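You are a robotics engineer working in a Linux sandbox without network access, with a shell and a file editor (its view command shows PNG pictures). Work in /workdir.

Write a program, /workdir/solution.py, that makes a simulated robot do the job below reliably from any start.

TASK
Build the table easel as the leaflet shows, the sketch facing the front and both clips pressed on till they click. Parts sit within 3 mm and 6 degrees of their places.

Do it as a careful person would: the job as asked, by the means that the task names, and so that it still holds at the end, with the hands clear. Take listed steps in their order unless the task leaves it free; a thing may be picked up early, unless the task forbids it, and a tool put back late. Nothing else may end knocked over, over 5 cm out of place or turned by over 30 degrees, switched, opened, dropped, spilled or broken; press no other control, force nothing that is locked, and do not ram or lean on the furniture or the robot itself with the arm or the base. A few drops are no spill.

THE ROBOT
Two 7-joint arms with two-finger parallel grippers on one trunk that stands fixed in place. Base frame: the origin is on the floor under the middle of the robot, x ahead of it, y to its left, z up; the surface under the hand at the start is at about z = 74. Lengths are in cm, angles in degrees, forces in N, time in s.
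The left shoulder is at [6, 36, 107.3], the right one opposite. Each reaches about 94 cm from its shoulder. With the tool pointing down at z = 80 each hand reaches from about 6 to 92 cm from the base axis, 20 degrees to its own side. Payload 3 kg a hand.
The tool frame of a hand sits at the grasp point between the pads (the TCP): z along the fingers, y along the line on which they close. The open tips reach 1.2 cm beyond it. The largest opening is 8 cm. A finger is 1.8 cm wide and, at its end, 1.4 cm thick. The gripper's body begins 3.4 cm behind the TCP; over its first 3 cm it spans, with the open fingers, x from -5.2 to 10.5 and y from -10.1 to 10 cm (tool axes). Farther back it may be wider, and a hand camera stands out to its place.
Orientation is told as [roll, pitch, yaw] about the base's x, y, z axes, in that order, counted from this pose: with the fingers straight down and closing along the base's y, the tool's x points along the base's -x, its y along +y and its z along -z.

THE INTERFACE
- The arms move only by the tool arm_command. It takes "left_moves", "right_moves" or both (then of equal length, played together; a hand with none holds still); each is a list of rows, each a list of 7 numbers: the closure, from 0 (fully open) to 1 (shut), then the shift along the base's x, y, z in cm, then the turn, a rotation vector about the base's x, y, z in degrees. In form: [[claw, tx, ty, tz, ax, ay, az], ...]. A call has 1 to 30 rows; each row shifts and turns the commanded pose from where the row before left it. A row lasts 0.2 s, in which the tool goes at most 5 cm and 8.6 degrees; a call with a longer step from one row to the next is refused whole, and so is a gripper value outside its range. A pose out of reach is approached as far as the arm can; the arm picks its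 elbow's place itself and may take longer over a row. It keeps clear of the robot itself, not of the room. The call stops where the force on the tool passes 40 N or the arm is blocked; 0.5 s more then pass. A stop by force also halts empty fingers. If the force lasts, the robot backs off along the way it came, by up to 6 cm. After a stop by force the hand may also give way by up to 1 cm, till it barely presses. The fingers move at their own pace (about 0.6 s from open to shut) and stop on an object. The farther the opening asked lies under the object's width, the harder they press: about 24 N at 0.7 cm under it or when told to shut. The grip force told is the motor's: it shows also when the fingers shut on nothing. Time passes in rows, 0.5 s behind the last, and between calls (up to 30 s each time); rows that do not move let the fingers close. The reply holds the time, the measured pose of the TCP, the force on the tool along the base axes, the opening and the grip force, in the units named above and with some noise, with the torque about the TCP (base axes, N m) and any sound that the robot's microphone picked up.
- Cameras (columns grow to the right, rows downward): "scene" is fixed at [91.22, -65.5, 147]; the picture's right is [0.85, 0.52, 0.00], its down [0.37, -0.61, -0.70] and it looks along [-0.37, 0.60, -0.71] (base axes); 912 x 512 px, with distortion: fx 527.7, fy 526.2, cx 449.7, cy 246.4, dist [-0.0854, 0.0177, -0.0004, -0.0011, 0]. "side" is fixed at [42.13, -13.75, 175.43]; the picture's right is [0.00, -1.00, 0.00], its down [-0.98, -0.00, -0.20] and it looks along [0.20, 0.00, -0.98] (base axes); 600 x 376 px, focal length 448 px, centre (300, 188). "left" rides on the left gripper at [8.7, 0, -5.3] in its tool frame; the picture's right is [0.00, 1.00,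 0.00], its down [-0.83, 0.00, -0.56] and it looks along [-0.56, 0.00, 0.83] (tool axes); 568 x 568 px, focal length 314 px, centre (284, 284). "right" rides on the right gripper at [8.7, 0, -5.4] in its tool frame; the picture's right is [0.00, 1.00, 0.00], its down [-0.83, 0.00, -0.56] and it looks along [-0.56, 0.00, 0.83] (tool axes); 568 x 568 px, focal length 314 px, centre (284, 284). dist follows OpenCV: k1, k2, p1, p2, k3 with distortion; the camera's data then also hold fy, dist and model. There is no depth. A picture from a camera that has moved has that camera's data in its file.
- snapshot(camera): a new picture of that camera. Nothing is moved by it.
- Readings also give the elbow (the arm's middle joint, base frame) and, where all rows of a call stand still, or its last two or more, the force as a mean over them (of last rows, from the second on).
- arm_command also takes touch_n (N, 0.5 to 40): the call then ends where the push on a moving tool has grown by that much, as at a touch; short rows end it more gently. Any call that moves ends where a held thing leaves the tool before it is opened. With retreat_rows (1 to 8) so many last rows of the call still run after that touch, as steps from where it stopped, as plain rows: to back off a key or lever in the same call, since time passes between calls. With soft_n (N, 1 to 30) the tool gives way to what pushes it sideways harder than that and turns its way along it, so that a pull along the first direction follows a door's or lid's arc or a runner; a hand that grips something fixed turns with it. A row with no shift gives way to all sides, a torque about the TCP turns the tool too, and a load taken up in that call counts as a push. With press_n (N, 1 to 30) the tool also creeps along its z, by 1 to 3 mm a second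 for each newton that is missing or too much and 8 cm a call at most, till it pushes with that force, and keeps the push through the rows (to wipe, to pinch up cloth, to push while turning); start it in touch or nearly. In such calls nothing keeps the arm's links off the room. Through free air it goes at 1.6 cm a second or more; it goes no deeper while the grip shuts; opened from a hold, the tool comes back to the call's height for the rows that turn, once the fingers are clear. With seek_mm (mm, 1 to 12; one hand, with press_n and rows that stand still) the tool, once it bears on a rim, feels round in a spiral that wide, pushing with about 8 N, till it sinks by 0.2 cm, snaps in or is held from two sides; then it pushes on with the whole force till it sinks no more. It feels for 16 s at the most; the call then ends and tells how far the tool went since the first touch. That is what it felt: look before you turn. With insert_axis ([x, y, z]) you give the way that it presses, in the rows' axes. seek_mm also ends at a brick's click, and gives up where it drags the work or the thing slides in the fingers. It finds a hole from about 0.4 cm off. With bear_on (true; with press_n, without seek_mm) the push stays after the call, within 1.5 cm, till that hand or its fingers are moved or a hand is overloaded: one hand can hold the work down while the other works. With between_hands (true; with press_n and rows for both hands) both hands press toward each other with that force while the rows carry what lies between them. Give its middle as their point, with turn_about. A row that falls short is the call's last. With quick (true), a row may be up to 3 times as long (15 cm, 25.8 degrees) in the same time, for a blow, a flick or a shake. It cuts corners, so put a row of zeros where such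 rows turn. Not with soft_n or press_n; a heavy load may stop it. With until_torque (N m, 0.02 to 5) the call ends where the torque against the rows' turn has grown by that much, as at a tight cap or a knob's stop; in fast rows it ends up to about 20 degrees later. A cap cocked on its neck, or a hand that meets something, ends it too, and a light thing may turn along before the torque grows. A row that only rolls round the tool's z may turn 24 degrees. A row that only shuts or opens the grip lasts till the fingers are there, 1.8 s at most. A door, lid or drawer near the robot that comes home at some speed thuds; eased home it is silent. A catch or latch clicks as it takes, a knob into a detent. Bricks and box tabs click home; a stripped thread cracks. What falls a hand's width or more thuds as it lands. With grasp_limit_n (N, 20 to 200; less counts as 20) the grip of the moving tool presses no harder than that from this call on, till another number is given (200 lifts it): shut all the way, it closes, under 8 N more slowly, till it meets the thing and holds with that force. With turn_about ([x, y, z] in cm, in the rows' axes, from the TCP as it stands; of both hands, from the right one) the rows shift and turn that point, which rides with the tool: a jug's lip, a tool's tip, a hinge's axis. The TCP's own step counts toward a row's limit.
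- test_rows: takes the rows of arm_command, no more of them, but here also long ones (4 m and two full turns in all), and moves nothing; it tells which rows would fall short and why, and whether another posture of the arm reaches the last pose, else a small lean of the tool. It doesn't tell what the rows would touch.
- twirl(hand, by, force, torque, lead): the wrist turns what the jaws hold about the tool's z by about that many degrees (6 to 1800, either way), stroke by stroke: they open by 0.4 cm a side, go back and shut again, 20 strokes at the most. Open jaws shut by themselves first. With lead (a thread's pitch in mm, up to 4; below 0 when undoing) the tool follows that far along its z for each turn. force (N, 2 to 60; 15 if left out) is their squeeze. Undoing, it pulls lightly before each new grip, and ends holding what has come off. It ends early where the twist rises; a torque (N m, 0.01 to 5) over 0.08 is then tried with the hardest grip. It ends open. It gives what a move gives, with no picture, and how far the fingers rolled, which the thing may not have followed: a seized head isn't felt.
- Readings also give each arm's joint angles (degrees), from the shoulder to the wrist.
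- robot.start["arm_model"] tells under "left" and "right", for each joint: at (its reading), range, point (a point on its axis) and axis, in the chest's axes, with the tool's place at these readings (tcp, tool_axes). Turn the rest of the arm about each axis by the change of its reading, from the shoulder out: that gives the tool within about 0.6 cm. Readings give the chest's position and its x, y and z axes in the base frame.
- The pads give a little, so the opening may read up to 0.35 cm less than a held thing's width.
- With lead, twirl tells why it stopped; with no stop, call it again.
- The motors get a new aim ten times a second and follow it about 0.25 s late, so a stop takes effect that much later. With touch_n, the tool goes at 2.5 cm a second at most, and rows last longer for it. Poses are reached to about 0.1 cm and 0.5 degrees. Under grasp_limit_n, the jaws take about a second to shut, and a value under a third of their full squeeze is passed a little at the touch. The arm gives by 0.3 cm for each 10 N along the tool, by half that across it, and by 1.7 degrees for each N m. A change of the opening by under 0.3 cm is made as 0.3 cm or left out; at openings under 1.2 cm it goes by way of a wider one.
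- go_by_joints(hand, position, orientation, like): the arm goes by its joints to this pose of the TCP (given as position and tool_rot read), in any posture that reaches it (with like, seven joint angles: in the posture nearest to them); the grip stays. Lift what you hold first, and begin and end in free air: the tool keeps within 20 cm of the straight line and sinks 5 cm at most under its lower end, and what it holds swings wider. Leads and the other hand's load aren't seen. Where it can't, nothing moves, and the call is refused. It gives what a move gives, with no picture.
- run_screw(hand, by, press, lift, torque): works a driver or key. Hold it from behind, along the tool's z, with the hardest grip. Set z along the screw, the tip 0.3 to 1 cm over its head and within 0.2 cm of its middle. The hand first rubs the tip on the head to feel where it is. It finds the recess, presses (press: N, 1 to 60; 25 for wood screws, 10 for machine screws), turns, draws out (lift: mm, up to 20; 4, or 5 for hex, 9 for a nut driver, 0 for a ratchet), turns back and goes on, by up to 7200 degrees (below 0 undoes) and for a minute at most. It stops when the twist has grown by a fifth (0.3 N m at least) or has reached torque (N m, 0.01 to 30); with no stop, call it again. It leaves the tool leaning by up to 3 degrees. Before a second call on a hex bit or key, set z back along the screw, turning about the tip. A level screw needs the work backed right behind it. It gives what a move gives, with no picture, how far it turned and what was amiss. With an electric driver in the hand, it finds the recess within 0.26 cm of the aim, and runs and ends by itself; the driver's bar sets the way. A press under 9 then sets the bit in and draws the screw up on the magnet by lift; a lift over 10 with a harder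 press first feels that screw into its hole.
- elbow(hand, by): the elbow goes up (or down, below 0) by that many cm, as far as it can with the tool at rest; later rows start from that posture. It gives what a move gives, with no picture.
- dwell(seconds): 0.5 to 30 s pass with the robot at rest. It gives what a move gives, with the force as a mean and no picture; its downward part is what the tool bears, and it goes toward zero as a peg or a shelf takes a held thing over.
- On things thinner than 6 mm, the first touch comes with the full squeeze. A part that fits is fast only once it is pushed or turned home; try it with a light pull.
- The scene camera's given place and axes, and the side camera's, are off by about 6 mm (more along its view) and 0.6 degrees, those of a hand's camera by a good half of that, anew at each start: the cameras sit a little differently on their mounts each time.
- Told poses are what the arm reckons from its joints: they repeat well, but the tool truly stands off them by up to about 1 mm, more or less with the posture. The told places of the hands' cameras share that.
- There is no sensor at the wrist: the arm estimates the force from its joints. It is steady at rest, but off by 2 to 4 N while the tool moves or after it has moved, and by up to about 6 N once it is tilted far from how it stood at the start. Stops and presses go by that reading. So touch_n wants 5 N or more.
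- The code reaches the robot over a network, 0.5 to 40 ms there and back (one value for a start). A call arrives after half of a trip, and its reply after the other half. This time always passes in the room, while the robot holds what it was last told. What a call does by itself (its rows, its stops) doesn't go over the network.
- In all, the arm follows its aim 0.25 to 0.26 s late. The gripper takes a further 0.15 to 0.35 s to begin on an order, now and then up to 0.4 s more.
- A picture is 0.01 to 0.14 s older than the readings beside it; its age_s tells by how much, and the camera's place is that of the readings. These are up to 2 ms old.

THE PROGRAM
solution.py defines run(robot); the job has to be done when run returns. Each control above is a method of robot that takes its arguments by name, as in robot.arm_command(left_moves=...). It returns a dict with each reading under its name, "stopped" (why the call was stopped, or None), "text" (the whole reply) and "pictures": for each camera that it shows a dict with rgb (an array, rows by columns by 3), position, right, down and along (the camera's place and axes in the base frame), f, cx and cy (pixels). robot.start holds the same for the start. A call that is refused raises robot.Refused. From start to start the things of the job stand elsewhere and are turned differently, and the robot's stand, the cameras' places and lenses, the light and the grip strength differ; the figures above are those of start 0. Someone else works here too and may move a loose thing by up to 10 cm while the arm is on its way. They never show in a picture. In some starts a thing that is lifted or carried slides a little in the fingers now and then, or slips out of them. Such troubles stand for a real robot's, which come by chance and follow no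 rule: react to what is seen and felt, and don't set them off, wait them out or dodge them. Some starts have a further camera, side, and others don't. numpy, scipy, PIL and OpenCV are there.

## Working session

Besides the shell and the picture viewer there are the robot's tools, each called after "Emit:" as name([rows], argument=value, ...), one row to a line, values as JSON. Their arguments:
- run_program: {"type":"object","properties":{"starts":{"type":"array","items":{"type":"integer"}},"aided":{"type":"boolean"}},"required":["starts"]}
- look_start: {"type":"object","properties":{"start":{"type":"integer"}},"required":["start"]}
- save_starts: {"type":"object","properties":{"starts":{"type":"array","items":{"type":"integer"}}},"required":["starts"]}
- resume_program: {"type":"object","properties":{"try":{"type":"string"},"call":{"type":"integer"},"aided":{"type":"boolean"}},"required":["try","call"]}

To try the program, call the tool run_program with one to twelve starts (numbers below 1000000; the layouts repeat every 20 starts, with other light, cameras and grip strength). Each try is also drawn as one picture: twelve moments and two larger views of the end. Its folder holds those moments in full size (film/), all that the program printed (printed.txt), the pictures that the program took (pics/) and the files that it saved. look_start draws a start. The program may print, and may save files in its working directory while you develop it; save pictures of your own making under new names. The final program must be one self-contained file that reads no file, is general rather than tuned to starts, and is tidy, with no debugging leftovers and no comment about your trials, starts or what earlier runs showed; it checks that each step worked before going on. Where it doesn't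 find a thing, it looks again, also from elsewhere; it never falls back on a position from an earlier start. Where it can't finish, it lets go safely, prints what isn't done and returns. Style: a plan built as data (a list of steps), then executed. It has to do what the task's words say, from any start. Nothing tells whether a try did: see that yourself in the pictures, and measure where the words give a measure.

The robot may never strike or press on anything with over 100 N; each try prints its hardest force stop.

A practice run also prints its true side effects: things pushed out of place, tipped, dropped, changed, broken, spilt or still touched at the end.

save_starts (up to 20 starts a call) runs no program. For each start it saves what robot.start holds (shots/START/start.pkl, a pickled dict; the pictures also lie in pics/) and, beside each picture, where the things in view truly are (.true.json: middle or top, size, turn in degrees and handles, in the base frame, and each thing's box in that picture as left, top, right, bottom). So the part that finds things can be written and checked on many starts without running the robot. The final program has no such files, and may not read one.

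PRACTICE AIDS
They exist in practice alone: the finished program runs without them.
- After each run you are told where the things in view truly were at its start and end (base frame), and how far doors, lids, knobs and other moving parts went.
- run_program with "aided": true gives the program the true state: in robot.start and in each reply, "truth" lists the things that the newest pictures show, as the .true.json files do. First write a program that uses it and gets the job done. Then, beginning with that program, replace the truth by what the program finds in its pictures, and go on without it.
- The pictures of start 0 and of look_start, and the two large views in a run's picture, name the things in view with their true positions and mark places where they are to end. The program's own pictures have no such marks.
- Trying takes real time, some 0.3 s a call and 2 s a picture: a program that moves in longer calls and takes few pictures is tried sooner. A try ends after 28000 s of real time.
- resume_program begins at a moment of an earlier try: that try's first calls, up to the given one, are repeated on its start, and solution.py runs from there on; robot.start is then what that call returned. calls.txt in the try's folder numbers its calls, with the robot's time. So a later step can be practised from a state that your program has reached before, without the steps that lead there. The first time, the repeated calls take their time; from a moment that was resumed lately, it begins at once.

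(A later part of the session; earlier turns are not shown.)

```bash
cd /workdir; cat src/h_grips.py
```

```text
# ---------------------------------------------------------------------------- choosing a grip

# tool, closing: the tool's pose in the part's frame once it is held, and while the fingers close on it;
# slack: how much wider than the part they open for it; rock: by how many degrees it can rock between the pads.
Grip = namedtuple("Grip", "tool closing width cost slack rock", defaults=[1.6, 0.4])

# Where each part can be pinched: the point between the pads, the line on which they close, the width, a cost.
PINCHES = {
    SIDE: [((0, 0.7, 12.3), X, 0.9, 0)] + [((0, y, z), X, 0.9, 4) for y, z in ((-4.6, 2), (4.8, 2), (0, 1.2), (2.4, 9))],
    RAIL: [((x, 0, z), Y, 0.9, 0.3 * abs(x) + cost) for x in (0, -0.6, 0.6, -3, 3, -7.5, 7.5)
           for z, cost in ((1.8, 0), (2.6, 0.4), (1.0, 2))],
    LEDGE: [((x, 0, z), Y, 2.9, 0.1 * abs(x) + cost) for x in (0, -4, 4, -8.3, 8.3, -8.8, 8.8)
            for z, cost in ((1.5, 0), (1.8, 0.3), (0.6, 2))],
    BOARD: [((x, 0, z), Y, 0.6, 0.2 * abs(x) + z - 13.3) for x in (0, -2.5, 2.5, -8.3, 8.3) for z in (13.3, 14.1)]
    + [((x, 0, z), Y, 0.6, 4) for x, z in ((-8.3, 8), (8.3, 8), (-8.3, 1.4), (0, 1.4), (8.3, 1.4))],
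    CLIP: [((x, 0, 2.0), Y, 1.3, 3 * abs(x)) for x in (0, -0.4, 0.4)] + [((0, 0, 0.9), Y, 1.3, 4)],
    CUP: [(x * np.cross(across, Z) + z * Z, across, 3.6, 0.3 * abs(x) + cost) for across in (X, Y)
          for x in (0, -1.1, 1.1) for z, cost in ((4.6, 0), (5.3, 0.3), (6.0, 0.8), (0.8, 3))]
    + [(y * across + 5.2 * Z, across, 0.25, 2) for across in (X, Y) for y in (-1.675, 1.675)],
}
# A light bar that stands close to something may be taken askew: it tips into line with the pads.
SKEWS = {RAIL: (0, -15, 15), LEDGE: (0, -12, 12)}
# The same for parts that lie flat, which only the fingertips get round. A side's upright is a wedge.
WEDGE = turn(X, -7.7) @ Y
TIP_PINCHES = {
    SIDE: [((0, -3.9, 1.8), Z, 3.6, 1), ((0, 5.2, 2.3), Z, 4.6, 2)]
    + [((0, 0.13 + 0.1375 * z, z), WEDGE, 7.1 - 0.273 * z, 2) for z in (6.3, 8.5, 11)],
    RAIL: [((x, 0, 1.4), Z, 2.8, 1 + 0.1 * abs(x)) for x in (0, -2, 2, -4.3, 4.3, -7.4, 7.4, -7.9, 7.9)],
    LEDGE: [((x, 0, 1.15), Z, 2.3, 1 + 0.1 * abs(x)) for x in (0, -4, 4, -8.5, 8.5)],
    CLIP: [((0, 0, 1.9), X, 3.0, 1)],
}


def tool_axes(across, along):
    """The two ways to hold the tool along one line and close it along another: with the camera to either side."""
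    return [np.c_[np.cross(way, along), way, along] for way in (across, -across)]


@functools.cache
def grips(kind):
    """All grips on a part: each pinch from every direction."""
    found = []
    for (point, across, width, cost), skew in itertools.product(PINCHES[kind], SKEWS.get(kind, (0,))):
        for along in (turn(across, degrees) @ -Z for degrees in np.arange(0, 360, 7.5)):
            if not skew or along[2] < -0.8:
                found += [Grip(pose(point, axes), pose(point, turn(X, skew) @ axes), width, cost + abs(skew) / 5)
                          for axes in tool_axes(across, along)]
    thin = X if kind is SIDE else Y
    for (point, across, width, cost), down in itertools.product(TIP_PINCHES.get(kind, ()), (thin, -thin)):
        for degrees, slack in itertools.product(np.arange(-45, 46, 7.5), (1.6, 0.7)):
            along = turn(across, degrees) @ down
            tips = point + (kind.solid.high @ thin - 0.2) * down
            tcp = tips - (1.2 + 0.9 * abs(np.tan(np.radians(degrees)))) * along
            found += [Grip(pose(tcp, axes), pose(tcp, axes), width, cost + (degrees / 35) ** 2 + 1.6 - slack, slack,
                           5.0 if across is WEDGE else 0.4) for axes in tool_axes(across, along)]
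    return found


def lean(tool):
    return np.degrees(np.arccos(np.clip(-tool[..., 2, 2], -1, 1)))


def strain(hand, tools, most_lean=62):
    """Postures for these tool poses and what each costs; out of reach costs without end."""
    tools = np.asarray(tools)
    postures, costs = np.zeros((len(tools), 7)), np.full(len(tools), np.inf)
    upright = lean(tools) < most_lean
    if upright.any():
        found, reached = hand.chain.solve(tools[upright])
        room = np.minimum(found - hand.chain.low, hand.chain.high - found).min(1)
        cost = (lean(tools[upright]) / 35) ** 2 + (np.maximum(25 - room, 0) / 12) ** 2
        cost += (np.maximum(60 - found[:, 3], 0) / 15) ** 2 + (np.maximum(np.abs(found[:, 4]) - 40, 0) / 50) ** 2
        cost += np.maximum(-hand.outward * tools[upright, 1, 3], 0) / 25
        postures[upright], costs[upright] = found, np.where(reached, cost, np.inf)
    return postures, costs


def cheapest(options, extra_cost, count=1, limit=14.0):
    """The best of some (cost, option) pairs, with a further cost that is worked out only where it can matter."""
    best = []
    for cost, option in sorted(options, key=lambda entry: entry[0]):
        if cost >= limit:
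            break
        cost += extra_cost(option)
        if cost < limit:
            best = sorted(best + [(cost, option)], key=lambda entry: entry[0])[:count]
            limit = best[-1][0] if len(best) == count else limit
    return best


class Site:
    """A pose from which a part is taken or to which it is put, with the ways to it for a hand.

    The part comes out of it along `out`, and is free once it has gone as far as `depth`.
    """

    def __init__(self, kind, frame, room, out=Z, depth=1.5, taking=False, firm=True):
        self.kind, self.frame, self.room, self.out, self.depth, self.taking = kind, frame, room, out, depth, taking
        self.grips, self.known = [grip for grip in grips(kind) if (grip.rock < 1) == firm], {}

    def tool(self, grip):
        return self.frame @ (grip.closing if self.taking else grip.tool)

    def gap(self, grip):
        return grip.width + (grip.slack if self.taking else 1.0)

    def strains(self, hand, some):
        return strain(hand, np.reshape([self.tool(grip) for grip in some], (-1, 4, 4)))[1]

    def within_reach(self, hand):
        """The grips that this hand can have here, as far as its joints go, and their costs."""
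        costs = self.strains(hand, self.grips) + [grip.cost for grip in self.grips]
        return [grip for grip, cost in zip(self.grips, costs) if cost < np.inf], costs[costs < np.inf]

    def remembered(self, topic, grip, work_out):
        key = topic, grip.slack, self.tool(grip).tobytes()
            self.known[key] = work_out(self.tool(grip))

    def empty_way(self, grip):
        """The cost and the poses of the open hand's way out, which is also its way in."""
        def work_out(tool):
            part = apply(self.frame, self.kind.outline)
            if not self.taking:
                part = part[GRIPPER.distance(apply(inverse(tool), part)) > ROOMY]
            return self.room.plus(part).way_out(tool, [(-tool[:3, 2], 6)], self.gap(grip))
        return self.remembered("empty", grip, work_out)

    def loaded_way(self, grip):
        """The same for the hand with the part in it."""
        load, free = (self.kind.solid, inverse(grip.tool)), (self.out, self.depth + 0.4)
        return self.remembered("loaded", grip, lambda tool: min(
            (self.room.way_out(tool, [free, (way, 1.5)], grip.width, load) for way in (self.out, -tool[:3, 2])),
            key=lambda found: found[0]))

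    def cost(self, hand, grip, loaded=True):
        """What the narrowness here costs with this grip; without end if the hand or its arm has no room."""
        cost, path = self.empty_way(grip)
        if path and loaded:
            more, lifting = self.loaded_way(grip)
            cost, path = cost + more, lifting and path + lifting

        def arm_follows(tool):
            postures, reached = hand.chain.solve([tool, *path])
            return (reached.all() and np.ptp(postures, axis=0).max() < 90
                    and min(self.room.arm_clearance(hand.chain, posture) for posture in postures) > 1)
        return cost if path and self.remembered(hand.name, grip, arm_follows) else np.inf


class InHand:
    """Takes the place of the site that a part comes from, when a hand holds it already."""

    def __init__(self, thing, room):
        self.kind, self.room, self.hand = thing.kind, room, thing.hand
        self.grips = [thing.grip._replace(tool=inverse(thing.frame))]
        far, angle = difference(thing.grip.tool, self.grips[0].tool)
        self.grips += [thing.grip] * int(far < 0.4 and angle < 5)

    def within_reach(self, hand):
        some = self.grips if hand is self.hand else []
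        return some, 3.0 * np.arange(len(some))

    def cost(self, hand, grip):
        return 0.0


# ---------------------------------------------------------------------------- planning a move

# A hand with this grip brings the part to a site. There the other hand may take it over, with the onward grip.
Move = namedtuple("Move", "action hand grip site onward", defaults=[None])

# Balls that cover a gripper, as middle and radius, and places at which the two hands can meet.
GRIPPER_BALLS = np.array([(0, y, -7, 4.0) for y in (-7.5, -4, 0, 4, 7.5)] + [(0, y, -1.5, 1.8) for y in (-2, 2)]
                         + [(0, 0, z, 6.5) for z in (-15, -22)] + [(9.2, 0, -6.4, 3.0), (-3.5, 0, -6.4, 2.8)])
HANDS_APART = 2.0
MEETING_PLACES = list(itertools.product((46, 58), (-10, 0, 10), (94, 101, 108)))


def shortlist(hands, site, count):
    """The cheapest hands and grips for one site alone."""
    options = [(cost, (hand, grip)) for hand in hands for grip, cost in zip(*site.within_reach(hand))]
    return cheapest(options, lambda option: site.cost(*option), count)


def direct(hands, source, targets, action="put in"):
    """The cheapest move that brings a part straight to one of the targets."""
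    options = []
    for hand in hands:
        some, costs = source.within_reach(hand)
        options += [(cost, Move(action, hand, grip, target)) for target in targets
                    for grip, cost in zip(some, costs + target.strains(hand, some)) if grip.rock < 1]

    def narrowness(move):
        if move.site.empty_way(move.grip)[0] == np.inf:
            return np.inf
        return source.cost(move.hand, move.grip) + move.site.cost(move.hand, move.grip)
    return cheapest(options, narrowness)


def by_way_of(hands, source, targets, spots):
    """The cheapest move to a spot on the table from which another grip leads to one of the targets."""
    firsts = shortlist(hands, source, 25)
    seconds = [entry for target in targets for entry in shortlist(hands, target, 5)]
    if not (firsts and seconds and spots):
        return []
    ups = [Site(spot.kind, spot.frame, spot.room, depth=spot.depth, taking=True) for spot in spots]
    putting, taking = (np.array([cost + strain(hand, [site.tool(grip) for site in sites])[1]
                                 for cost, (hand, grip) in holds]) for holds, sites in ((firsts, spots), (seconds, ups)))
    least = putting.min(0) + taking.min(0)
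    moves = {}

    def narrowness(i):
        down = cheapest(zip(putting[:, i], (hold for _, hold in firsts)), lambda hold: spots[i].cost(*hold))
        up = down and cheapest(zip(taking[:, i], (hold for _, hold in seconds)), lambda hold: ups[i].cost(*hold))
        moves[i] = down and Move("set down", *down[0][1], spots[i])
        return down[0][0] + up[0][0] - least[i] if up else np.inf
    return [(cost, moves[i]) for cost, i in cheapest(zip(least, range(len(spots))), narrowness, limit=24)]


def crowding(ours, theirs):
    """What it costs to have two grippers on a part at once, for every pair of these grips."""
    radii, costs = GRIPPER_BALLS[:, 3], []
    balls = np.vstack([apply(grip.tool, GRIPPER_BALLS[:, :3]) for grip in theirs])
    ways = np.array([grip.tool[:3, 2] for grip in theirs])
    for grip in ours:
        gaps = (cdist(balls, apply(grip.tool, GRIPPER_BALLS[:, :3])) - radii).min(1).reshape(len(theirs), -1)
        gaps, angles = (gaps - radii).min(1), np.degrees(np.arccos(np.clip(ways @ grip.tool[:3, 2], -1, 1)))
        costs.append(np.where(gaps > HANDS_APART, np.maximum(6 - gaps, 0) ** 2 / 4, np.inf)
                     + np.maximum(angles - 100, 0) / 20)
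    return np.array(costs)


def from_hand_to_hand(hands, source, targets, and_back=False):
    """The cheapest move to the other hand, which takes the part with a grip that leads to one of the targets.

    With `and_back` it takes it with one from which the first hand can get such a grip.
    """
    options = []
    for giver, taker in (hands, hands[::-1]):
        firsts = shortlist([giver], source, 60)
        lasts = [entry for target in targets if firsts for entry in shortlist([giver if and_back else taker], target, 60)]
        if lasts:
            (here, givings), (there, takings) = (
                (np.array([cost for cost, _ in some]), [grip for _, (_, grip) in some]) for some in (firsts, lasts))
            if and_back:
                middles = [grip for grip in grips(source.kind) if grip.slack > 1 > grip.rock]
                there = (crowding(takings, middles) + there[:, None]).min(0) + [grip.cost / 4 for grip in middles]
                takings = middles
            costs = here[:, None] + there + crowding(givings, takings)
            options += [(costs[i, j], (giver, givings[i], taker, takings[j])) for i, j in np.argwhere(costs < 25)]
    found, tried = [], []
    for cost, (giver, giving, taker, taking) in sorted(options, key=lambda entry: entry[0])[:2000]:
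        relation = inverse(giving.tool) @ taking.tool
        if len(found) < 4 and len(tried) < 25 and not any(
                hand is giver and difference(relation, other)[1] < 12 for hand, other in tried):
            tried.append((giver, relation))
            found += [(cost + more, Move("hand over", giver, giving, site, taking))
                      for more, site in meeting(source, giver, giving, taker, taking)]
    return sorted(found, key=lambda entry: entry[0])[:1]


def meeting(source, giver, giving, taker, taking):
    """The best site in the air for a handover: both tools lean alike, each to the side of its own arm."""
    across = unit(apply(giving.tool, -20 * Z) - apply(taking.tool, -20 * Z)) * giver.outward
    ahead = unit(np.cross(across, 0.01 * taking.tool[:3, 0] - giving.tool[:3, 2] - taking.tool[:3, 2]))
    centred = pose(axes=[ahead, across, np.cross(ahead, across)]) @ pose(-(giving.tool + taking.tool)[:3, 3] / 2)
    frames = [pose(place, turn(Z, yaw) @ turn(Y, pitch)) @ centred
              for place in MEETING_PLACES for yaw in range(-50, 51, 25) for pitch in range(0, 360, 30)]
    (givers, here), (takers, there) = (strain(hand, np.array(frames) @ grip.tool, most_lean=95)
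                                       for hand, grip in ((giver, giving), (taker, taking)))

    def narrowness(i):
        if cdist(arm_balls(giver.chain, givers[i]), arm_balls(taker.chain, takers[i])).min() < 2 * BALL + 4:
            return np.inf
        cost = Site(source.kind, frames[i], source.room, depth=0).cost(giver, giving)
        for hand, grip, other, theirs, posture in ((taker, taking, giver, giving, givers[i]),
                                                   (giver, giving, taker, taking, takers[i])):
            if cost < np.inf:
                room = source.room.plus(arm_points(other.chain, posture, frames[i] @ theirs.tool, theirs.width + 1.0))
                cost += Site(source.kind, frames[i], room, taking=hand is taker).cost(hand, grip, loaded=False)
        return cost
    costs = here + there + [(frame[2, 3] - TABLE) / 20 for frame in frames]
    likely = sorted(zip(costs, range(len(frames))))[:40]
    return [(cost, Site(source.kind, frames[i], source.room, depth=0))
            for cost, i in cheapest(likely, narrowness, limit=30)]


def dragged(hands, source, bare):
    """The cheapest move that slides a lying part over the table to where the fingers can get round it."""
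    kind, start, room = source.kind, source.frame, source.room
    corners, middle = apply(start, kind.solid.corners), apply(start, kind.skin.mean(0))
    top = corners[:, 2].max()
    if top > TABLE + 3.5:
        return []
    low = room.points[(room.points[:, 2] < top + 0.5) & (np.linalg.norm(room.points - middle, axis=1) < 25)]
    free = cKDTree(np.vstack([bare, apply(start, kind.skin)[:, :2]]))
    presses = [Grip(tool, tool, 0.0, 0.0, 1.2) for tool in (
        inverse(start) @ pose((*middle[:2], top + 1.7), turn(Z, yaw) @ TOOL_DOWN) for yaw in range(0, 360, 15))]

    def elbow_room(frame):
        return kind.solid.distance(apply(inverse(frame), low)).min(initial=3)
    options = []
    for heading, far, spin in itertools.product(range(0, 360, 15), (2.5, 4.5, 7, 10), (0, -25, 25)):
        end = pose(middle + far * turn(Z, heading) @ X, turn(Z, spin)) @ pose(-middle) @ start
        if (free.query(apply(end, kind.solid.corners)[:, :2])[0].max() < 0.9
                and all(elbow_room(frame) > min(elbow_room(start), 0.4) - 0.1 for frame in divided([start, end], 1, 6))):
            options.append((far / 5 + abs(spin) / 20 + 3 - elbow_room(end), Site(kind, end, room, taking=True)))
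    found = []
    for cost, site in sorted(options, key=lambda entry: entry[0])[:16]:
        costs = [(more, (hand, grip)) for hand in hands for grip, more in zip(presses, source.strains(hand, presses))]
        found += [(cost + pressing + pinching, Move("drag", *press, site))
                  for pressing, press in cheapest(costs, lambda press: source.cost(*press, loaded=False)
                                                  + site.cost(*press, loaded=False))
                  for pinching, _ in shortlist(hands, site, 1)]
    return sorted(found, key=lambda entry: entry[0])[:1]


def lookouts(hand, room, hiders, points, blind):
    """The best tool poses from which a free hand sees these points, looking across the direction `blind`."""
    angles = list(itertools.product(range(0, 360, 15), (110, 125, 140), range(0, 360, 45)))
    cameras = [(far, pose(points.mean(0) - far * axes[:, 2], axes @ turn(X, aside)))
               for axes in Rotation.from_euler("ZXZ", angles, degrees=True).as_matrix()
               for far in (22, 27, 33, 40) for aside in (8, -20)]
    tools = np.array([camera for _, camera in cameras]) @ inverse(hand.mount)
    sights = unit(points.mean(0) - np.array([camera[:3, 3] for _, camera in cameras]))
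    postures, costs = strain(hand, tools)
    costs = 0.3 * costs + [(far / 20) ** 2 for far, _ in cameras] + 6 * (sights @ blind) ** 2 + 2 * sights[:, 2] ** 2

    def hindrance(i):
        if room.spare(tools[i], WIDEST).min() < 3 or room.arm_clearance(hand.chain, postures[i]) < 3.5:
            return np.inf
        seen_from = inverse(cameras[i][1])
        solids = [(solid, seen_from @ frame) for solid, frame in hiders + [(fingers(WIDEST), tools[i])]]
        return 7 * (first_hit(solids, apply(seen_from, points)) < 0.99).mean()
    return [tools[i] for _, i in cheapest(zip(costs, range(len(tools))), hindrance, count=3)]
```

```bash
cd /workdir; cat src/i_bench.py
```

```text
# ---------------------------------------------------------------------------- the bench

KIT = {BASE: 1, RACK: 1, HOLDER: 1, SIDE: 2, BOARD: 1, CLIP: 2, LEDGE: 1, RAIL: 2, CUP: 1}
# Camera places for the left hand, with pitch and yaw; the right hand's are their mirror images.
LOOKOUTS = [((40, 26, 119), 24, 0), ((60, 24, 119), 24, 0), ((56, 32, 115), 12, -85), ((54, 14, 115), 15, 65)]
MORE_LOOKOUTS = [((34, 18, 116), 34, -35), ((70, 17, 118), 8, 0), ((48, 42, 117), 22, -45)]
CONFIRMED, CERTAIN = 0.5, 0.62
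ABOUT_TURN = pose(axes=turn(Z, 180))


class Bench:
    """The table, what is known of the things on it, and the two hands that look at them."""

    def __init__(self, robot):
        readings = dict(robot.start)
        self.hands = [Hand(robot, name, readings) for name in ("left", "right")]
        self.hands[0].partner, self.hands[1].partner = reversed(self.hands)
        self.things, self.seated, self.pressed_on = [], {}, set()
        self.backdrop, self.wall, self.bare = np.zeros((0, 3)), np.inf, np.zeros((0, 2))

    def all_of(self, kind):
        return [thing for thing in self.things if thing.kind is kind]

    @property
    def base(self):
        if not self.all_of(BASE):
            raise Trouble("the base is not to be seen")
        return self.all_of(BASE)[0]

    def held(self, hand):
        return next((thing for thing in self.things if thing.hand is hand), None)

    # ---- moving about

    def room(self, *without):
        clouds = [apply(t.pose, t.kind.outline) for t in self.things if t not in without]
        return Room(np.vstack([self.backdrop, *clouds]), self.wall)

    def with_arm(self, room, hand):
        return room.plus(arm_points(hand.chain, hand.posture, hand.tool, hand.gap))

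    def travel(self, hand, goal):
        thing = self.held(hand)
        room = self.with_arm(self.room(thing), hand.partner)
        gap = hand.gap if thing else max(hand.gap, WIDEST * (1 - hand.closure))
        route = room.route(hand, goal, gap, thing and (thing.kind.solid, thing.frame))
        if route is None:
            raise Trouble(f"there is no clear way for the {hand.name} hand")
        hand.move(*route, settle=1)
        if difference(hand.tool, goal)[0] > 1:
            raise Trouble(f"the {hand.name} hand fell short")

    def park(self, hand):
        goal = pose((36, 56 * hand.outward, 113), TOOL_DOWN)
        if difference(hand.tool, goal)[0] > 3:
            self.travel(hand, goal)

    # ---- looking

    def survey(self):
        """Looks the table over from above, adjusts the cameras and finds everything."""
        for hand in self.hands:
            hand.move(shifted(hand.tool, Z * (113 - hand.tool[2, 3])))
        views = self.look_round(LOOKOUTS)
        for hand in self.hands:
            hand.table_shade = table_shade([view for view in views if view.hand is hand])
        hints = self.take_stock(views, self.hands)
        self.backdrop, self.wall, self.bare = Chart(views, self.things).backdrop()
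        self.search(views, hints, self.hands)
        unknowns = {thing: at_rest(thing, 0.15, 1) for thing in self.things}
        unknowns.update({hand: mount_error(hand, 0.2, 0.2) for hand in self.hands})
        unknowns.update({view: Unknown(np.eye(4), 0.04, 0.05) for view in views})
        Fit(views, unknowns, self.things).refine(((6, 2.5), (4, 1.5), (4, 1.2))).commit()
        self.sort_out()

    def review(self, place=None, doubted=None):
        """Looks the table over again, closely at one place, and brings what is known of it up to date."""
        views = self.look_at(place) if place is not None else []
        for hand in self.hands:
            self.park(hand)
        views += self.look_round(LOOKOUTS)
        if doubted in self.things:
            self.reconsider(doubted, views)
        self.take_stock(views)
        if self.all_of(BASE) and not self.measure_easel(views, roughly=True):
            self.forget(self.base, *self.seated.values())
        for thing in sorted(self.things, key=lambda thing: list(KIT).index(thing.kind)):
            if thing.hand is None:
                share, count = Fit(views, {thing: at_rest(thing, 0.05, 0.5)}, self.things).refine().support()[thing]
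                if share < 0.6 and count > 20:
                    note("doubt", thing.kind.name, share, count)
                    self.reconsider(thing, views)
        self.search(views, self.take_stock(views))
        self.sort_out()
        for step in PLAN:  # dev
            if step.name in self.seated:  # dev
                thing, seat = self.seated[step.name], self.base.pose @ step.seat  # dev
                note("  seated", step.name, to_twist(inverse(seat) @ thing.pose @ nearest_twin(step.kind, thing.pose, seat)) * (1, 1, 1, 57.3, 57.3, 57.3))
        if not any(map(self.held, self.hands)):
            self.bare = Chart(views, self.things).backdrop()[2]

    def reconsider(self, thing, views):
        """Keeps a thing's pose, unless another one explains the pictures clearly better or none does."""
        present = Fit(views, {thing: at_rest(thing, 0.05, 0.5)}, self.things).refine().quality(thing)
        self.things.remove(thing)
        quality, fit = self.find(thing.kind, views, [thing.pose])
        note("reconsider", thing.kind.name, present, quality)
        if quality > max(present + 0.12, CONFIRMED):
            thing.frame = fit.commit().things[0].frame
            note("moved", thing.middle(), thing.pose[2, :3])
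        elif present < 0.3:
            return self.forget(thing)
        self.things.append(thing)

    def forget(self, *things):
        self.things = [thing for thing in self.things if thing not in things]
        self.seated = {name: thing for name, thing in self.seated.items() if thing not in things}

    def sort_out(self):
        """Works out which parts are in their seats. Of a clip, only its click tells."""
        self.seated = {}
        for step in PLAN if self.all_of(BASE) else ():
            for thing in self.all_of(step.kind):
                there = apart(step.kind, thing.pose, self.seat(step)) < 1.5
                if there and thing.hand is None and (step.name in self.pressed_on if step.press else self.sits(thing, step)):
                    self.seated[step.name] = thing

    def undone(self):
        return [step for step in PLAN if step.name not in {*self.seated, *self.pressed_on}]

    def sits(self, thing, step):
        """Whether a part is right down in its seat. It may lean there, as the rails will set a side upright."""
        seat = self.seat(step)
        miss = inverse(seat) @ thing.pose @ nearest_twin(step.kind, thing.pose, seat)
        feet = apply(miss, np.outer(step.notches, X)) - np.outer(step.notches, X)
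        return bool((np.abs(feet) < (0.3, 0.5, 0.2)).all()) and difference(miss, np.eye(4))[1] < 5.5

    def look_round(self, lookouts):
        views, free = [], [hand for hand in self.hands if not self.held(hand)]
        for (x, y, z), pitch, yaw in lookouts:
            for hand in free:
                hand.move(hand.tool_for_camera((x, y * hand.outward, z), pitch, yaw * hand.outward))
            views += [hand.look() for hand in free]
        return views

    def look_at(self, place):
        """Close pictures of one place, from as many sides as a free hand can get to."""
        views = []
        for hand in sorted(self.hands, key=lambda hand: -hand.outward * place[1]):
            if not self.held(hand) and len(views) < 2:
                self.park(hand.partner)
                for pitch, yaw in ((30, 0), (5, -70), (0, 0), (5, 70)):
                    along = (turn(Z, yaw) @ turn(Y, pitch) @ TOOL_DOWN @ hand.mount[:3, :3])[:, 2]
                    camera = (*place[:2], TABLE + 2) - 36 * along
                    with contextlib.suppress(Trouble):
                        self.travel(hand, hand.tool_for_camera(camera, pitch, yaw))
                        views.append(hand.look())
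                self.park(hand)
        return views

    def missing(self):
        return [kind for kind, count in KIT.items() for _ in range(count - len(self.all_of(kind)))]

    def search(self, views, hints, hands=()):
        """Takes more pictures while something is missing: from elsewhere, and of what looked most like it."""
        for close in (True, False, True):
            if self.missing() and (hints or not close):
                for hand in self.hands:
                    self.park(hand)
                views += sum(map(self.look_at, hints[:2]), []) if close else self.look_round(MORE_LOOKOUTS)
                hints = self.take_stock(views, hands)

    def take_stock(self, views, hands=()):
        """Looks in these pictures for all that is missing; gives the places where something is in doubt."""
        hints = []
        for kind in self.missing():
            quality, fit = self.find(kind, views, hands=hands if kind is BASE else ())
            if quality > CONFIRMED:
                self.things.append(fit.commit().things[0])
                note("found", kind.name, quality, self.things[-1].middle(), self.things[-1].pose[2, :3])
            elif fit:
                hints.append(fit.things[0].middle())
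        return hints

    def find(self, kind, views, former=(), hands=()):
        """The quality and the fit of the best pose for one more thing of this kind."""
        load = [(rider, seat) for rider, seat in STORED.get(kind, ()) if rider is not RAIL and not self.seated]
        best = 0.0, None
        for guesses, askew in self.guesses(kind, views, former):
            best = max(best, recognise(kind, guesses, views, self.things, load, hands, askew), key=lambda found: found[0])
            note("seeking", kind.name, len(guesses), askew, best[0])
            if best[0] > CERTAIN or (best[0] > CONFIRMED and kind not in PINCHES):
                break
        return best

    def guesses(self, kind, views, former):
        """Lists of poses to try, the likeliest first: the part's usual places, the table, and on top of things."""
        seats = [stand.pose @ seat for stand in self.things for stored, seat in STORED.get(stand.kind, ())
                 if stored is kind]
        seats += [seat @ ABOUT_TURN for seat in seats if len(kind.twins) == 1]
        seats += [self.base.pose @ step.seat for step in PLAN if step.kind is kind and self.all_of(BASE)]
        seats = [seat for seat in seats if not crowded(Thing(kind, seat), self.all_of(kind), 0.3)]
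        yield [*former, *seats], False
        chart, ways = Chart(views, self.things), resting(kind)
        lying = chart.guesses(kind, ways[1:], [TABLE], 6) if kind in PINCHES else []
        yield chart.guesses(kind, ways[:1], [TABLE], 8) + lying, False
        if kind in PINCHES:
            yield [*former, *chart.guesses(kind, ways, [TABLE + 1.1, TABLE + 2.0], 8)], True

    def relocate(self, thing, view, freedom=at_rest):
        """Corrects a part's pose from a close picture; tells whether it is still there."""
        fit = Fit([view], {thing: freedom(thing, 0.5, 3)}, self.things)
        share, count = fit.search(pixels_for(1.5, thing, [view])).refine().support()[thing]
        note("relocate", thing.kind.name, fit.colouring(thing), share, count, getattr(fit, "detail", {}).get(thing), fit.twists()[:3], np.degrees(fit.twists()[3:]))
        there = share * count / (count + 4) > 0.55 and fit.colouring(thing) > 0.35
        if there:
            fit.commit()
        return there

    def refit(self, thing, views, slight, *large):
        """Adjusts a part's pose slightly, or by much if that explains the pictures clearly better.

        Gives the share of its edges that the pictures then confirm.
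        """
        best = Fit(views, {thing: slight}, self.things).refine()
        share, count = best.support()[thing]
        for unknown in large:
            fit = Fit(views, {thing: unknown}, self.things).search(36).refine()
            if fit.support()[thing][0] > share + 0.04 + 2 / (count + 1):
                note("refit", thing.kind.name, share, fit.support()[thing], fit.twists()[:3], np.degrees(fit.twists()[3:]))
                best, (share, count) = fit, fit.support()[thing]
            if share > 0.78:
                break
        best.commit()
        return share

    def measure_easel(self, views, held=None, roughly=False):
        """Corrects the poses of the base, the parts on it and a part in a hand; tells whether the easel is there.

        All pictures but the first may be a little out, as the two arms don't reckon quite alike.
        """
        base, riders = self.base, dict.fromkeys(self.seated.values(), self.base)
        if roughly:
            Fit(views, {base: at_rest(base, 0.5, 1.6)}, self.things, riders).search(20).commit()
        unknowns = {self.seated[step.name]: in_seat(self.seated[step.name], base.pose @ step.seat)
                    for step in PLAN if step.name in self.seated}
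        unknowns.update({view: Unknown(view.hand.mount, 0.08, 0.12) for view in views[1:]})
        unknowns.update({base: at_rest(base, 0.12, 0.4)} | ({held: in_fingers(held, 0.1, 1)} if held else {}))
        fit = Fit(views, unknowns, self.things, riders).refine(((9, 3.5), (5, 2), (4, 1.2)))
        support = fit.support()
        note("measure", *(f"{t.kind.name[:2]} {support[t][0]:.2f}/{support[t][1]}" for t in support),
             *(unknowns[v].twist[:3] for v in views[1:2]))
        shares, counts = np.transpose([support[thing] for thing in support if thing is not held])
        fit.commit()
        return shares @ counts > CONFIRMED * counts.sum()

    def bearings(self, step):
        """The points at which a part touches others in its seat: as planned, and as those parts truly stand."""
        points, planned, actual = apply(self.base.pose @ step.seat, step.kind.outline), [], []
        earlier = itertools.takewhile(lambda other: other is not step, PLAN)
        bearers = [(self.base.pose @ done.seat, self.seated[done.name]) for done in earlier if done.name in self.seated]
        for place, bearer in [(self.base.pose, self.base), *bearers]:
            planned.append(points[bearer.kind.solid.distance(apply(inverse(place), points)) < 0.3])
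            actual.append(apply(bearer.pose @ nearest_twin(bearer.kind, bearer.pose, place) @ inverse(place), planned[-1]))
        return np.vstack(planned), np.vstack(actual)

    def seat(self, step):
        """Where a part has to go: its place in the plan, moved as the parts that bear it are."""
        planned, actual = self.bearings(step)
        if not len(planned):
            return self.base.pose @ step.seat
        spin = Rotation.align_vectors(actual - actual.mean(0), planned - planned.mean(0))[0].as_matrix()
        return pose(actual.mean(0), spin) @ pose(-planned.mean(0)) @ self.base.pose @ step.seat

    def spots(self, thing):
        """Sites on the bare table at which a part could be set down upright."""
        room, bare = self.room(thing), cKDTree(self.bare)
        tall = cKDTree(room.points[room.points[:, 2] > TABLE + 3, :2])
        middles = sorted(self.bare[::23], key=lambda at: 0.15 * np.linalg.norm(at - (55, 0)) - min(tall.query(at)[0], 18))
        chosen, spots = [], []
        for middle in middles:
            if len(spots) < 200 and all(np.linalg.norm(middle - other) > 6 for other in chosen):
                frames = [pose((*middle, TABLE), turn(Z, yaw))
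                          for yaw in range(0, 360 // len(thing.kind.twins), 22)]
                rim = block(*zip(thing.kind.solid.low - 1.5, thing.kind.solid.high + 1.5))
                frames = [frame for frame in frames
                          if bare.query(apply(frame, np.vstack([rim, thing.kind.skin[::9]]))[:, :2])[0].max() < CELL
                          and room.clearance(thing.kind.solid, shifted(frame, Z)) > 0.99]
                chosen += [middle] * bool(frames)
                spots += frames
        return [Site(thing.kind, spot, room, depth=0.5) for spot in spots]
```

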